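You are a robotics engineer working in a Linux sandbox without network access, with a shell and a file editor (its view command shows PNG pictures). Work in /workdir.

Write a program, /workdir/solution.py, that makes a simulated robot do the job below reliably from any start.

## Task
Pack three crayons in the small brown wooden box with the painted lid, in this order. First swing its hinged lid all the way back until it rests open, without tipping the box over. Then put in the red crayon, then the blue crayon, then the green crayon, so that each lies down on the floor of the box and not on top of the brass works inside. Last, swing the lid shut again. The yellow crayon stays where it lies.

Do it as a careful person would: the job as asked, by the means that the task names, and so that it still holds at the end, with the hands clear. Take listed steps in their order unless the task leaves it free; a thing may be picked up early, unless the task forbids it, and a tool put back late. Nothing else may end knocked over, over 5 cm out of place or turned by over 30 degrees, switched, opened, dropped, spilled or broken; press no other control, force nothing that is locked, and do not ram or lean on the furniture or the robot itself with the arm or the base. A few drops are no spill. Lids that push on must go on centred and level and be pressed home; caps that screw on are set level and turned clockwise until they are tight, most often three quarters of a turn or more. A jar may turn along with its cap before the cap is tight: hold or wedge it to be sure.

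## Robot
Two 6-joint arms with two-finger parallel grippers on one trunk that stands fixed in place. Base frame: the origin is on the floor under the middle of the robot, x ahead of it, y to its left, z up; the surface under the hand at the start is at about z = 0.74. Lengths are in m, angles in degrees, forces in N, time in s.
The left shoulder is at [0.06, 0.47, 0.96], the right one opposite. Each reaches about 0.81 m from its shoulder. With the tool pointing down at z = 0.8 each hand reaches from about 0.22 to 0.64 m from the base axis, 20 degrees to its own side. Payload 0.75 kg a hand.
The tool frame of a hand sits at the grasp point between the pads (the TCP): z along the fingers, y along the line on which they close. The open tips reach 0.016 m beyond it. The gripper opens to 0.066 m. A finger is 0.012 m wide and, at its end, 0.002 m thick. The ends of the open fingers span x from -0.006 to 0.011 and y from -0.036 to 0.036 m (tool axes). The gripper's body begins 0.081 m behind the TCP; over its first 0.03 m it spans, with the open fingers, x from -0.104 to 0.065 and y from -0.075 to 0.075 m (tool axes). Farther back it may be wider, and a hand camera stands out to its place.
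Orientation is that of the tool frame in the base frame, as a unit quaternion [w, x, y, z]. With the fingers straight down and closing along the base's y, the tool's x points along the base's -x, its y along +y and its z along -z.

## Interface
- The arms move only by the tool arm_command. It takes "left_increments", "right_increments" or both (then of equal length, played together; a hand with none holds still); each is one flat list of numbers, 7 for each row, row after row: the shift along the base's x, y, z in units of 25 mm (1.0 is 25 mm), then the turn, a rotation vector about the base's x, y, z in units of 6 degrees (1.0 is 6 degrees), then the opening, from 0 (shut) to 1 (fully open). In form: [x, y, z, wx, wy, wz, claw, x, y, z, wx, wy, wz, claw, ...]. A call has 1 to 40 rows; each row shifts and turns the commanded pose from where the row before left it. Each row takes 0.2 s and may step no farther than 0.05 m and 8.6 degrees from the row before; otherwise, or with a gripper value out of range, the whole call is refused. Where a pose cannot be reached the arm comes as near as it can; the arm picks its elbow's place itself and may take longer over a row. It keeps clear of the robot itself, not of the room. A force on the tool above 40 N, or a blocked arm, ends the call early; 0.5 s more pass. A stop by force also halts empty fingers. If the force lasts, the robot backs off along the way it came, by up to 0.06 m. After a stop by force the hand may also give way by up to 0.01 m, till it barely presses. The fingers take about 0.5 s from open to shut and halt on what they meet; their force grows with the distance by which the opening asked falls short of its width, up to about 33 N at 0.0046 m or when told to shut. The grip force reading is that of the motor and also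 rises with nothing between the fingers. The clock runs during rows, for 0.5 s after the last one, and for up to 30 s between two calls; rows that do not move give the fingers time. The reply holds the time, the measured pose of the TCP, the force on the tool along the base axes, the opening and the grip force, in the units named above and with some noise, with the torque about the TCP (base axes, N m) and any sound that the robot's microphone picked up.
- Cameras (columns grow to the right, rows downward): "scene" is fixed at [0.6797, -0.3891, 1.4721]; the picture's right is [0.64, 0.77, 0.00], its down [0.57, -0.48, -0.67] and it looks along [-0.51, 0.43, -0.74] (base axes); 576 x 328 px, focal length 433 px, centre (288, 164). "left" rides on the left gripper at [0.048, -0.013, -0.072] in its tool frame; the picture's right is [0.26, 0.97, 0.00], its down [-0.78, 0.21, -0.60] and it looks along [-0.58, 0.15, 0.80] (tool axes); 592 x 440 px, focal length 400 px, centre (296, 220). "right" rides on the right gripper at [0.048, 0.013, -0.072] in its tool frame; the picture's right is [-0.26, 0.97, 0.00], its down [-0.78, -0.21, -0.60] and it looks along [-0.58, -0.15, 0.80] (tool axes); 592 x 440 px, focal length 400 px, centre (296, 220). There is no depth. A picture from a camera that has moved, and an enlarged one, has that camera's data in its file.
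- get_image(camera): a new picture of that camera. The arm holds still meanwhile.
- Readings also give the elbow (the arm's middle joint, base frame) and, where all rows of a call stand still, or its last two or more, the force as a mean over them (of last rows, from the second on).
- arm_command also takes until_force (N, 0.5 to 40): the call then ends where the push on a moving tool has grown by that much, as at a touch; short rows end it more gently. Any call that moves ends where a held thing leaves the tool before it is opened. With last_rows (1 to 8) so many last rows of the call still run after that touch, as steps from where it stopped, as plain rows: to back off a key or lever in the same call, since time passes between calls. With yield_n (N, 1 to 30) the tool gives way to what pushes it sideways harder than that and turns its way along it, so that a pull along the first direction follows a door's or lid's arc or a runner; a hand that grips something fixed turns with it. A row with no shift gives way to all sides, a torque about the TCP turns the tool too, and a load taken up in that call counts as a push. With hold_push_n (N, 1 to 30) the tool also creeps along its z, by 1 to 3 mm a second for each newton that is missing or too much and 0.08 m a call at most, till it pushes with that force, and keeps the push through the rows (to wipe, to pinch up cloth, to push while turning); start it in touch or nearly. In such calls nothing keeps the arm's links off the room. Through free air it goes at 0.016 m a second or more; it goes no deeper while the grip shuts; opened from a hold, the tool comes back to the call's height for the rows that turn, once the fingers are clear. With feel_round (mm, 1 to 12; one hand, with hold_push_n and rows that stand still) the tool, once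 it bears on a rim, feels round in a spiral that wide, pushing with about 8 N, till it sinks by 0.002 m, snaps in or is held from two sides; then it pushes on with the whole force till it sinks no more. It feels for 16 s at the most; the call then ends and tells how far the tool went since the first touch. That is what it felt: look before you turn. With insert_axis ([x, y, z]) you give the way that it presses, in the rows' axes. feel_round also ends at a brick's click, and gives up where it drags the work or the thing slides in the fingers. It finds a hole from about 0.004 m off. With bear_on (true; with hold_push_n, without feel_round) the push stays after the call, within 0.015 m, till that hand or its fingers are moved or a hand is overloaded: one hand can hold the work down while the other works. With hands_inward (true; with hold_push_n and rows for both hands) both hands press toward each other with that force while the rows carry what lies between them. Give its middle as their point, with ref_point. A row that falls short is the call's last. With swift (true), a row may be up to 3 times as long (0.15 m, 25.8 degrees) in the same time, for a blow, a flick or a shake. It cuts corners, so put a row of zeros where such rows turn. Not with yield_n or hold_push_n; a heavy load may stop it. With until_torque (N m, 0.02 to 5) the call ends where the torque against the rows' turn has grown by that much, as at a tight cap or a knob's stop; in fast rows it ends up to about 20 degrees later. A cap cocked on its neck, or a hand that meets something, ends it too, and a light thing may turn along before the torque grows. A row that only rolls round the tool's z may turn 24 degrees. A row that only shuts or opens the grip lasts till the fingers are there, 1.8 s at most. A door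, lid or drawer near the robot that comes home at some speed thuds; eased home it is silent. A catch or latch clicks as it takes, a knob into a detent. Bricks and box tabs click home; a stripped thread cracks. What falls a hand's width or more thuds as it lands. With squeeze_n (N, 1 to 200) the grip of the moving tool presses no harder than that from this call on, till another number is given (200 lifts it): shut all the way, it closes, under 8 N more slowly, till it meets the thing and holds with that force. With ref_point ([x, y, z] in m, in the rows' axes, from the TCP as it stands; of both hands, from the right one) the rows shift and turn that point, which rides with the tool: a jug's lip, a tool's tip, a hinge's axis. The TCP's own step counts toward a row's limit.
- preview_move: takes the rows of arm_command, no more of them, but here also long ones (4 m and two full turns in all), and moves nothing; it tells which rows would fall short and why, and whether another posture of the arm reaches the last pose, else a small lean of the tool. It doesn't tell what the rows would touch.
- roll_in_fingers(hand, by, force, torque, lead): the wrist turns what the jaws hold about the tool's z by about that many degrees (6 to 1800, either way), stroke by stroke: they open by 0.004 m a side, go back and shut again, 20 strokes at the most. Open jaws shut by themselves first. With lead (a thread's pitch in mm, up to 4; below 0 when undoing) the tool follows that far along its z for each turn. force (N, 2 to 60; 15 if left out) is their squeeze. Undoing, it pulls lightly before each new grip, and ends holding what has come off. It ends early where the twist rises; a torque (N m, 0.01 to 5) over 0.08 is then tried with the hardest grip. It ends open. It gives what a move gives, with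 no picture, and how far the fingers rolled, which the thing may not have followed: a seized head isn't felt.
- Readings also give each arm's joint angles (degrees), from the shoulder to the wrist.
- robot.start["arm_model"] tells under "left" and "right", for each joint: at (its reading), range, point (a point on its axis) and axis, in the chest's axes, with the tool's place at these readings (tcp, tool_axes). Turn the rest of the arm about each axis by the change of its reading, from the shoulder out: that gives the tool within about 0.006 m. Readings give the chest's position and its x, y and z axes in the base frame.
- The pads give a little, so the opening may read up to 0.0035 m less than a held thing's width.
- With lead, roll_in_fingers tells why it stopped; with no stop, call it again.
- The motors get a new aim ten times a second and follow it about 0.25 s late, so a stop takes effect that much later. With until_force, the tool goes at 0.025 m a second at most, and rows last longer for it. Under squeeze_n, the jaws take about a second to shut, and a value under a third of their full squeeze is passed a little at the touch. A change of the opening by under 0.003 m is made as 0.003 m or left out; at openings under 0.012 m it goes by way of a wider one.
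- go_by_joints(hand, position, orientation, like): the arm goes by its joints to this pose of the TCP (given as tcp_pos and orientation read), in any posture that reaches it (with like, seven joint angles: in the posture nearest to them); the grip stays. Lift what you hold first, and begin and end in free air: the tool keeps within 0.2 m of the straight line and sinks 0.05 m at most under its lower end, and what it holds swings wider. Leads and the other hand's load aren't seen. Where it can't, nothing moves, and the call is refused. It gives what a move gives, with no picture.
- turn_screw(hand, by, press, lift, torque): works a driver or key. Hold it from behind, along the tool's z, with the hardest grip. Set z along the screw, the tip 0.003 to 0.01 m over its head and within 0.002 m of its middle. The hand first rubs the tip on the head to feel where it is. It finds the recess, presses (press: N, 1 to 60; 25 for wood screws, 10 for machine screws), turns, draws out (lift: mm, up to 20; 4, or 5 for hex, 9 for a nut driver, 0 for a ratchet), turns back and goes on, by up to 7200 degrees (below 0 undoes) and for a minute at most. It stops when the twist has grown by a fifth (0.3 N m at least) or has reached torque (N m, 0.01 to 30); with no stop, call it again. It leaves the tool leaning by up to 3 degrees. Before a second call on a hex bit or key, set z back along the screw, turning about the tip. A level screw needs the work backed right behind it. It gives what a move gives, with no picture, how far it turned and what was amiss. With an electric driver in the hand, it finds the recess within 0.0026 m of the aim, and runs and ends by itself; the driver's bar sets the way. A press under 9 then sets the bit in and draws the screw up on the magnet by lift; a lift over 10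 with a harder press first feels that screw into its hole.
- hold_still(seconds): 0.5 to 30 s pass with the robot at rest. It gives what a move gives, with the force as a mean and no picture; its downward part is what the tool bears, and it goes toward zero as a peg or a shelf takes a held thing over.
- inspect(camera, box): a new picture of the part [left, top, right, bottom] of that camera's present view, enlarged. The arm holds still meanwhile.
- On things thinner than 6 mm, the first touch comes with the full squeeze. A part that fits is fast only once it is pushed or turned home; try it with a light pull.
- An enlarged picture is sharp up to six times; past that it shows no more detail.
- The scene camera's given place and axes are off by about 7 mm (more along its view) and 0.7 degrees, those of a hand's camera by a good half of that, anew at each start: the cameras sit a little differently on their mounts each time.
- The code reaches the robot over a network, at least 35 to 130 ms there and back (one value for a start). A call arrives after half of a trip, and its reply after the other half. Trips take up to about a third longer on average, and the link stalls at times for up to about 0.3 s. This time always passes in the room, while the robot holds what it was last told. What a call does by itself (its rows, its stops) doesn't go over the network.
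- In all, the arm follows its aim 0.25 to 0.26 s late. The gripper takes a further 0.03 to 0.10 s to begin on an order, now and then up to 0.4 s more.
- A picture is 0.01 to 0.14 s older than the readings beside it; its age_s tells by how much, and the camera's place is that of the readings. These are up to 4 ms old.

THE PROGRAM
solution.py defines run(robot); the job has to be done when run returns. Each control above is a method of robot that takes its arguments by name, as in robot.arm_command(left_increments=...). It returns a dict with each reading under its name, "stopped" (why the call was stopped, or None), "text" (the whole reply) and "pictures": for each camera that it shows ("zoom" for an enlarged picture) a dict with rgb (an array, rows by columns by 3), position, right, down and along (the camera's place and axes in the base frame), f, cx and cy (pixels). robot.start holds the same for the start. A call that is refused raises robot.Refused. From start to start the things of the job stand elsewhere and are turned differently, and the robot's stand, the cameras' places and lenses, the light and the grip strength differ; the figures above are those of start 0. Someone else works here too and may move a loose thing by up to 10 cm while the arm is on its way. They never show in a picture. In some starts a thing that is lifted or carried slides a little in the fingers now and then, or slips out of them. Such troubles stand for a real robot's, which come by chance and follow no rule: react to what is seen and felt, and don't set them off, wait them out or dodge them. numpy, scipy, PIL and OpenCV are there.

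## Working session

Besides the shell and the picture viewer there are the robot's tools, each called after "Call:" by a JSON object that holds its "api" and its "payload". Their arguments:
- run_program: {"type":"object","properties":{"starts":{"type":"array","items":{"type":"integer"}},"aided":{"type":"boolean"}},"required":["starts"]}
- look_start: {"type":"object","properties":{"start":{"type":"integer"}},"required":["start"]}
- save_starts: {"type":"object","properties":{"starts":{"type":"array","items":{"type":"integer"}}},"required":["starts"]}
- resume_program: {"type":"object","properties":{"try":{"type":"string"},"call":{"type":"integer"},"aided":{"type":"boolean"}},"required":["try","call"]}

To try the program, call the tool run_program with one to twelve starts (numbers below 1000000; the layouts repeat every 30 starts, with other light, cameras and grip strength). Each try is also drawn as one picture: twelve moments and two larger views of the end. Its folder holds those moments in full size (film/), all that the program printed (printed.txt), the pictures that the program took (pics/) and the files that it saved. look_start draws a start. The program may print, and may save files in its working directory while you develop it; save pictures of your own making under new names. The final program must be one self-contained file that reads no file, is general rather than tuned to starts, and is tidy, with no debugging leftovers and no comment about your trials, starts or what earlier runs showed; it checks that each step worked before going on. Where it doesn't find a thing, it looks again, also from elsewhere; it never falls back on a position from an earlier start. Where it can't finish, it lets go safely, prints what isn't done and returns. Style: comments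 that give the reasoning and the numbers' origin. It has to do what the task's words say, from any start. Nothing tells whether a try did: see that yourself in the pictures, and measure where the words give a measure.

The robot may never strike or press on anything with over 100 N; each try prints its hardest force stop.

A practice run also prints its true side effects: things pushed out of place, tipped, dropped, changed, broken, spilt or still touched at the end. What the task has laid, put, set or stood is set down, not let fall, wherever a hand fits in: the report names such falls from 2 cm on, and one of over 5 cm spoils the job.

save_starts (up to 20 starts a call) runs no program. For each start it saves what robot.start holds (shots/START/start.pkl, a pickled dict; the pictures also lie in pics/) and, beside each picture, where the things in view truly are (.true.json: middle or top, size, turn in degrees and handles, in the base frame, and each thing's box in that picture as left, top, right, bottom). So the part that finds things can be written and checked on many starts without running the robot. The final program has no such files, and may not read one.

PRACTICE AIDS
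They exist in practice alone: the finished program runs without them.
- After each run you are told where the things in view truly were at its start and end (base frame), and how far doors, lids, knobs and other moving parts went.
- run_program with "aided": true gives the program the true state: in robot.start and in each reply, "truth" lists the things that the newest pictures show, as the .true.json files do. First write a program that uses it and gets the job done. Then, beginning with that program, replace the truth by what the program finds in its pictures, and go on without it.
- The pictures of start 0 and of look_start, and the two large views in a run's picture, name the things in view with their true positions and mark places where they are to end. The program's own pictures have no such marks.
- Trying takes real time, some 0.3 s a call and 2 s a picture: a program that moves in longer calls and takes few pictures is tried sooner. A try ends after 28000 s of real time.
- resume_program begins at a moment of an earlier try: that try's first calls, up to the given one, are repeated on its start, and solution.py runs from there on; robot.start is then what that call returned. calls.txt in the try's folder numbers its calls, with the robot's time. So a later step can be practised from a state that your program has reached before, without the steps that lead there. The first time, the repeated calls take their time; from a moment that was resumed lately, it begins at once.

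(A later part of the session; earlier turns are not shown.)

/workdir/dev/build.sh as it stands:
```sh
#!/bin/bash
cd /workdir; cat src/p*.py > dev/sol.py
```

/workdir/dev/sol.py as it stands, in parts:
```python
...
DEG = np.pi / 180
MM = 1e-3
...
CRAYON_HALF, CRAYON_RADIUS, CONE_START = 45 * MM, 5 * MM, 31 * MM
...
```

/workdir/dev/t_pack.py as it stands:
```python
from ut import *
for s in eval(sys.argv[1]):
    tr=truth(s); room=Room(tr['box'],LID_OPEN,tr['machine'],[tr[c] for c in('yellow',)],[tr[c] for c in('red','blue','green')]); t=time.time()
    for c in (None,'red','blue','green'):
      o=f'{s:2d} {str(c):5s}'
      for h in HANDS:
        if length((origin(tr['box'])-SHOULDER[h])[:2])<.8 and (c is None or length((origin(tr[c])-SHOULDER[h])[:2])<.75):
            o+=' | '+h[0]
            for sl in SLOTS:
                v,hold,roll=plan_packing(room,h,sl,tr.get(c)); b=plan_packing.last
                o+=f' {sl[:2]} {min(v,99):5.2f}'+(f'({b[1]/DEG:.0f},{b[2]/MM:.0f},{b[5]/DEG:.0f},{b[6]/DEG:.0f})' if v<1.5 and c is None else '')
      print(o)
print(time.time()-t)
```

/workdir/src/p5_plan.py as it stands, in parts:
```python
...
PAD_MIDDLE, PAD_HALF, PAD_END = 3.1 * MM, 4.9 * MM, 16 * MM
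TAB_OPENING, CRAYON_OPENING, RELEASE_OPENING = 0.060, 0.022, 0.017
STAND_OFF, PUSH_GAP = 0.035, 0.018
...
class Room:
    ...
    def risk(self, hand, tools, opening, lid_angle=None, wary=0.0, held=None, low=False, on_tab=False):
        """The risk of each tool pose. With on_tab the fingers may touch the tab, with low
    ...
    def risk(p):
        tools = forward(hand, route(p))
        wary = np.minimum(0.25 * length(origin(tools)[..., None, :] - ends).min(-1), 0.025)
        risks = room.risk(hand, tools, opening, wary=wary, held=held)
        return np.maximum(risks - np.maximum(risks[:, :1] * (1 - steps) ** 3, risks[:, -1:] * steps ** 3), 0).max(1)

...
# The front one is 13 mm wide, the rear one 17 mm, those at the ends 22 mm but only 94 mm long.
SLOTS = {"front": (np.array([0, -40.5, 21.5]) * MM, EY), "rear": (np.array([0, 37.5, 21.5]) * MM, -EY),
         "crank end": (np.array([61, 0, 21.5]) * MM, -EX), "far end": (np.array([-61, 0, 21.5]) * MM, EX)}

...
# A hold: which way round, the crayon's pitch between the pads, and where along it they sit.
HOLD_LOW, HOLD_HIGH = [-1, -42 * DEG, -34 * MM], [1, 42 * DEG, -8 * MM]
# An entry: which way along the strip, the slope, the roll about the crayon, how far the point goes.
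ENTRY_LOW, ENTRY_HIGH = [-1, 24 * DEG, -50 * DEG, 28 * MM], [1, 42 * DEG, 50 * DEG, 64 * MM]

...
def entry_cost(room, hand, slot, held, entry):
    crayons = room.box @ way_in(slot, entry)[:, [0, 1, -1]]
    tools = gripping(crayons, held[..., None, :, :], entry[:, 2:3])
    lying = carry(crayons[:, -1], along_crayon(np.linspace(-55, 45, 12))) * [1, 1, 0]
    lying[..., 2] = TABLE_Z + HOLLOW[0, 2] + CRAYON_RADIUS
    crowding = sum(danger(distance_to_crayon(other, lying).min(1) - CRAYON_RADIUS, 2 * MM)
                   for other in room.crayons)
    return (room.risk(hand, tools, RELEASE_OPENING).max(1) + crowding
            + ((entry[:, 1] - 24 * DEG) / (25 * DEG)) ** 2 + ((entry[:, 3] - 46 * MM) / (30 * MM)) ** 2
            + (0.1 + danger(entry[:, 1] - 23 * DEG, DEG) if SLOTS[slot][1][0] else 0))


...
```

```bash
cd /workdir && python - <<'E'
s=open('src/p5_plan.py').read()
s=s.replace("[0, -40.5, 21.5]","[0, -40, 21.5]").replace("[0, 37.5, 21.5]","[0, 36, 21.5]").replace("[61, 0, 21.5]","[59, 0, 21.5]").replace("[-61, 0, 21.5]","[-59, 0, 21.5]")
s=s.replace("room.risk(hand, tools, RELEASE_OPENING).max(1)","room.risk(hand, tools, 2 * CRAYON_RADIUS).max(1)").replace("0.060, 0.022, 0.017","0.060, 0.022, 0.015").replace("[-1, -42 * DEG, -34 * MM]","[-1, -42 * DEG, -33 * MM]").replace("-50 * DEG, 28","-45 * DEG, 28").replace("50 * DEG, 64","45 * DEG, 64")
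open('src/p5_plan.py','w').write(s)
E
dev/build.sh; cd dev; sed -i "s/for c in (None,'red','blue','green'):/for c in (None,):/" t_pack.py
export OMP_NUM_THREADS=1; (python t_pack.py 'range(15)' > ../tmp/o1 &  python t_pack.py 'range(15,30)' > ../tmp/o2; wait); cat ../tmp/o1 ../tmp/o2
```

```text
 0 None  | l fr  0.82(25,-33,42,16) re  0.21(1,-32,26,-27) cr  0.28(19,-33,28,-34) fa  0.42(16,-33,33,-7) | r fr  0.93(15,-33,42,-18) re  0.22(9,-33,26,-35) cr  0.28(-0,-19,30,21) fa  0.27(-6,-33,29,-20)
 1 None  | l fr  0.94(13,-33,42,15) re  0.33(-4,-30,29,29) cr  0.55(8,-33,38,-4) fa  0.48(3,-33,32,-40) | r fr  1.13(11,-33,42,-18) re  3.20 cr  1.02(29,-33,41,-38) fa  1.33(11,-33,33,45)
 2 None  | l fr  0.83(23,-33,42,15) re  0.19(4,-33,26,-30) cr  0.25(3,-33,30,27) fa  0.32(3,-33,28,-13) | r fr  0.85(23,-33,42,-12) re  0.19(8,-33,25,29) cr  0.25(0,-33,29,19) fa  0.25(4,-33,29,-19)
 3 None  | l fr  1.00(11,-33,42,15) re  0.77(-3,-18,35,-22) cr  0.58(13,-33,29,-45) fa  0.66(27,-33,35,-14)
 4 None  | l fr  0.81(34,-33,40,-18) re  0.23(2,-32,26,-25) cr  0.26(17,-33,27,-41) fa  0.37(14,-33,31,-11) | r fr  0.94(14,-33,42,-16) re  0.38(-1,-33,30,-35) cr  0.55(-5,-28,33,27) fa  0.54(-6,-33,37,-7)
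 5 None  | l fr  0.87(26,-33,42,-9) re  0.19(7,-32,26,-32) cr  0.24(1,-33,30,21) fa  0.28(6,-33,32,-38) | r fr  1.22(-6,-33,42,-12) re  1.50(-10,-33,42,19) cr  0.74(23,-33,39,22) fa  3.08
 6 None  | l fr  1.10(12,-33,42,18) re  2.76 cr  1.17(10,-33,31,-45) fa  0.70(22,-33,38,-20) | r fr  1.10(31,-33,42,34) re  0.24(2,-32,28,-28) cr  0.31(3,-33,31,32) fa  0.44(-8,-33,31,-11)
 7 None  | l fr  0.96(10,-33,42,10) re  0.27(2,-28,29,30) cr  0.49(6,-33,36,2) fa  0.35(3,-33,31,-35) | r fr  1.43(-7,-33,42,-17) re  3.73 cr  0.83(20,-33,39,24) fa  4.32
 8 None  | l fr  0.81(28,-33,42,16) re  0.19(2,-33,25,-27) cr  0.28(5,-31,32,32) fa  0.35(7,-33,28,-11) | r fr  0.94(18,-33,42,-21) re  0.28(15,-33,27,45) cr  0.36(-4,-17,30,21) fa  0.35(-5,-14,30,-21)
 9 None  | l fr  1.16(29,-33,42,-36) re  3.07 cr  0.94(-10,-13,37,20) fa  0.79(-13,-33,39,-8) | r fr  1.03(4,-33,42,7) re  0.71(-1,-15,35,23) cr  0.68(14,-33,40,-16) fa  1.67
10 None  | l fr  2.20 re  6.48 cr 34.78 fa  1.27(34,-33,41,45) | r fr  0.94(18,-33,42,11) re  0.31(2,-27,28,-24) cr  0.77(9,-14,34,36) fa  0.58(21,-33,34,3)
11 None  | l fr  0.81(29,-33,42,16) re  0.19(2,-33,26,-28) cr  0.28(19,-33,27,-30) fa  0.33(6,-33,27,-11) | r fr  1.18(36,-33,42,41) re  6.20 cr  1.40(-8,-17,42,17) fa  0.88(-15,-33,40,-8)
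12 None  | l fr  1.00(11,-33,42,-15) re  0.64(-4,-16,35,23) cr  0.71(22,-33,37,-17) fa  0.73(14,-33,27,45) | r fr 15.59 re 30.35 cr 28.91 fa 12.26
13 None  | l fr 99.00 re 17.92 cr 99.00 fa 13.06 | r fr  0.88(18,-33,42,13) re  0.20(0,-33,26,-28) cr  0.31(20,-33,27,-41) fa  0.43(15,-33,34,-4)
14 None  | l fr 99.00 re 18.07 cr 35.48 fa 13.59 | r fr  0.96(12,-33,42,13) re  0.34(-4,-27,29,-26) cr  0.41(8,-33,32,42) fa  0.63(30,-33,33,-7)
4.024327039718628
15 None  | l fr  1.74 re  0.72(40,-33,25,-45) cr  0.69(-3,-33,40,-4) fa  1.34(-3,-33,42,-34) | r fr  1.42(-9,-33,42,-16) re  3.13 cr  0.86(24,-33,41,33) fa 12.69
16 None  | l fr  1.39(-9,-33,42,16) re  2.86 cr  9.01 fa  0.81(22,-33,41,-29) | r fr  1.11(3,-33,42,-7) re  0.59(-4,-33,33,-33) cr  1.13(3,-33,42,40) fa  0.66(8,-33,40,12)
17 None  | l fr 99.00 re 20.25 cr 31.84 fa 27.02 | r fr  1.15(8,-33,42,16) re  1.56 cr  1.40(11,-33,31,45) fa  0.82(21,-33,41,-28)
18 None  | l fr  0.94(15,-33,42,-17) re  0.24(4,-31,27,-32) cr  0.30(-2,-19,30,22) fa  0.36(-7,-33,30,-14) | r fr  0.81(30,-33,41,-17) re  0.17(5,-33,25,29) cr  0.25(1,-33,29,18) fa  0.24(2,-33,30,-23)
19 None  | l fr  0.94(14,-33,42,16) re  0.23(9,-32,27,36) cr  0.29(-7,-33,29,19) fa  0.29(-2,-18,30,-21) | r fr  0.92(15,-33,42,-15) re  0.41(-2,-24,30,25) cr  0.61(28,-33,34,9) fa  0.35(16,-33,28,45)
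20 None  | l fr  0.94(25,-33,42,-20) re  9.50 cr  0.86(22,-33,40,31) fa  1.63 | r fr  0.84(22,-33,42,15) re  0.22(1,-31,26,-27) cr  0.28(8,-33,31,36) fa  0.45(16,-33,34,-3)
21 None  | l fr  0.96(8,-33,42,11) re  0.40(-5,-27,30,27) cr  0.61(17,-33,37,-11) fa  0.55(8,-33,32,-45) | r fr  6.97 re 23.85 cr  2.52 fa 18.27
22 None  | l fr  0.81(31,-33,41,17) re  0.17(5,-33,25,29) cr  0.30(20,-33,27,-25) fa  0.23(3,-33,30,-24) | r fr  0.97(8,-33,42,11) re  0.52(40,-33,25,-45) cr  0.64(13,-33,39,-12) fa  0.83(6,-33,35,-45)
23 None  | l fr 10.24 re 22.15 cr 18.35 fa  4.09 | r fr  1.03(3,-33,42,-7) re  0.57(-4,-16,34,-24) cr  1.95 fa  0.69(20,-33,38,18)
24 None  | l fr  0.93(14,-33,42,-17) re  0.19(6,-33,25,31) cr  0.24(1,-33,30,21) fa  0.24(1,-33,30,-24) | r fr  1.07(-2,-33,42,4) re  0.75(-2,-15,35,23) cr  0.71(26,-33,37,17) fa  1.27(11,-33,29,45)
25 None  | l fr  0.97(12,-33,42,-14) re  0.35(-2,-26,29,26) cr  0.58(20,-33,36,-8) fa  0.43(8,-33,32,-44) | r fr 99.00 re 19.95 cr 27.22 fa 37.27
26 None  | l fr  0.81(31,-33,41,18) re  1.09(11,-33,32,-17) cr  0.30(17,-33,27,-32) fa  0.38(18,-33,27,17) | r fr  1.15(-4,-33,42,-3) re  0.86(-8,-25,37,-23) cr 99.00 fa  0.85(26,-33,39,28)
27 None  | l fr  4.10 re 10.60 cr 13.95 fa  1.54 | r fr  0.83(24,-33,42,15) re  0.18(5,-33,25,-30) cr  0.27(-2,-33,30,22) fa  0.29(2,-33,28,-15)
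28 None  | l fr  0.82(27,-33,42,-16) re  0.18(3,-33,25,28) cr  0.32(5,-33,28,12) fa  0.24(5,-33,30,-30) | r fr  1.47(20,-33,42,22) re 24.04 cr  4.58 fa  0.95(18,-33,40,-26)
29 None  | l fr  0.84(21,-33,42,15) re  0.20(1,-33,26,-28) cr  0.28(5,-33,31,29) fa  0.41(13,-33,34,-6) | r fr  0.81(33,-33,41,18) re  0.17(5,-33,25,-30) cr  0.23(2,-33,30,24) fa  0.28(20,-33,27,27)
5.653265953063965
```

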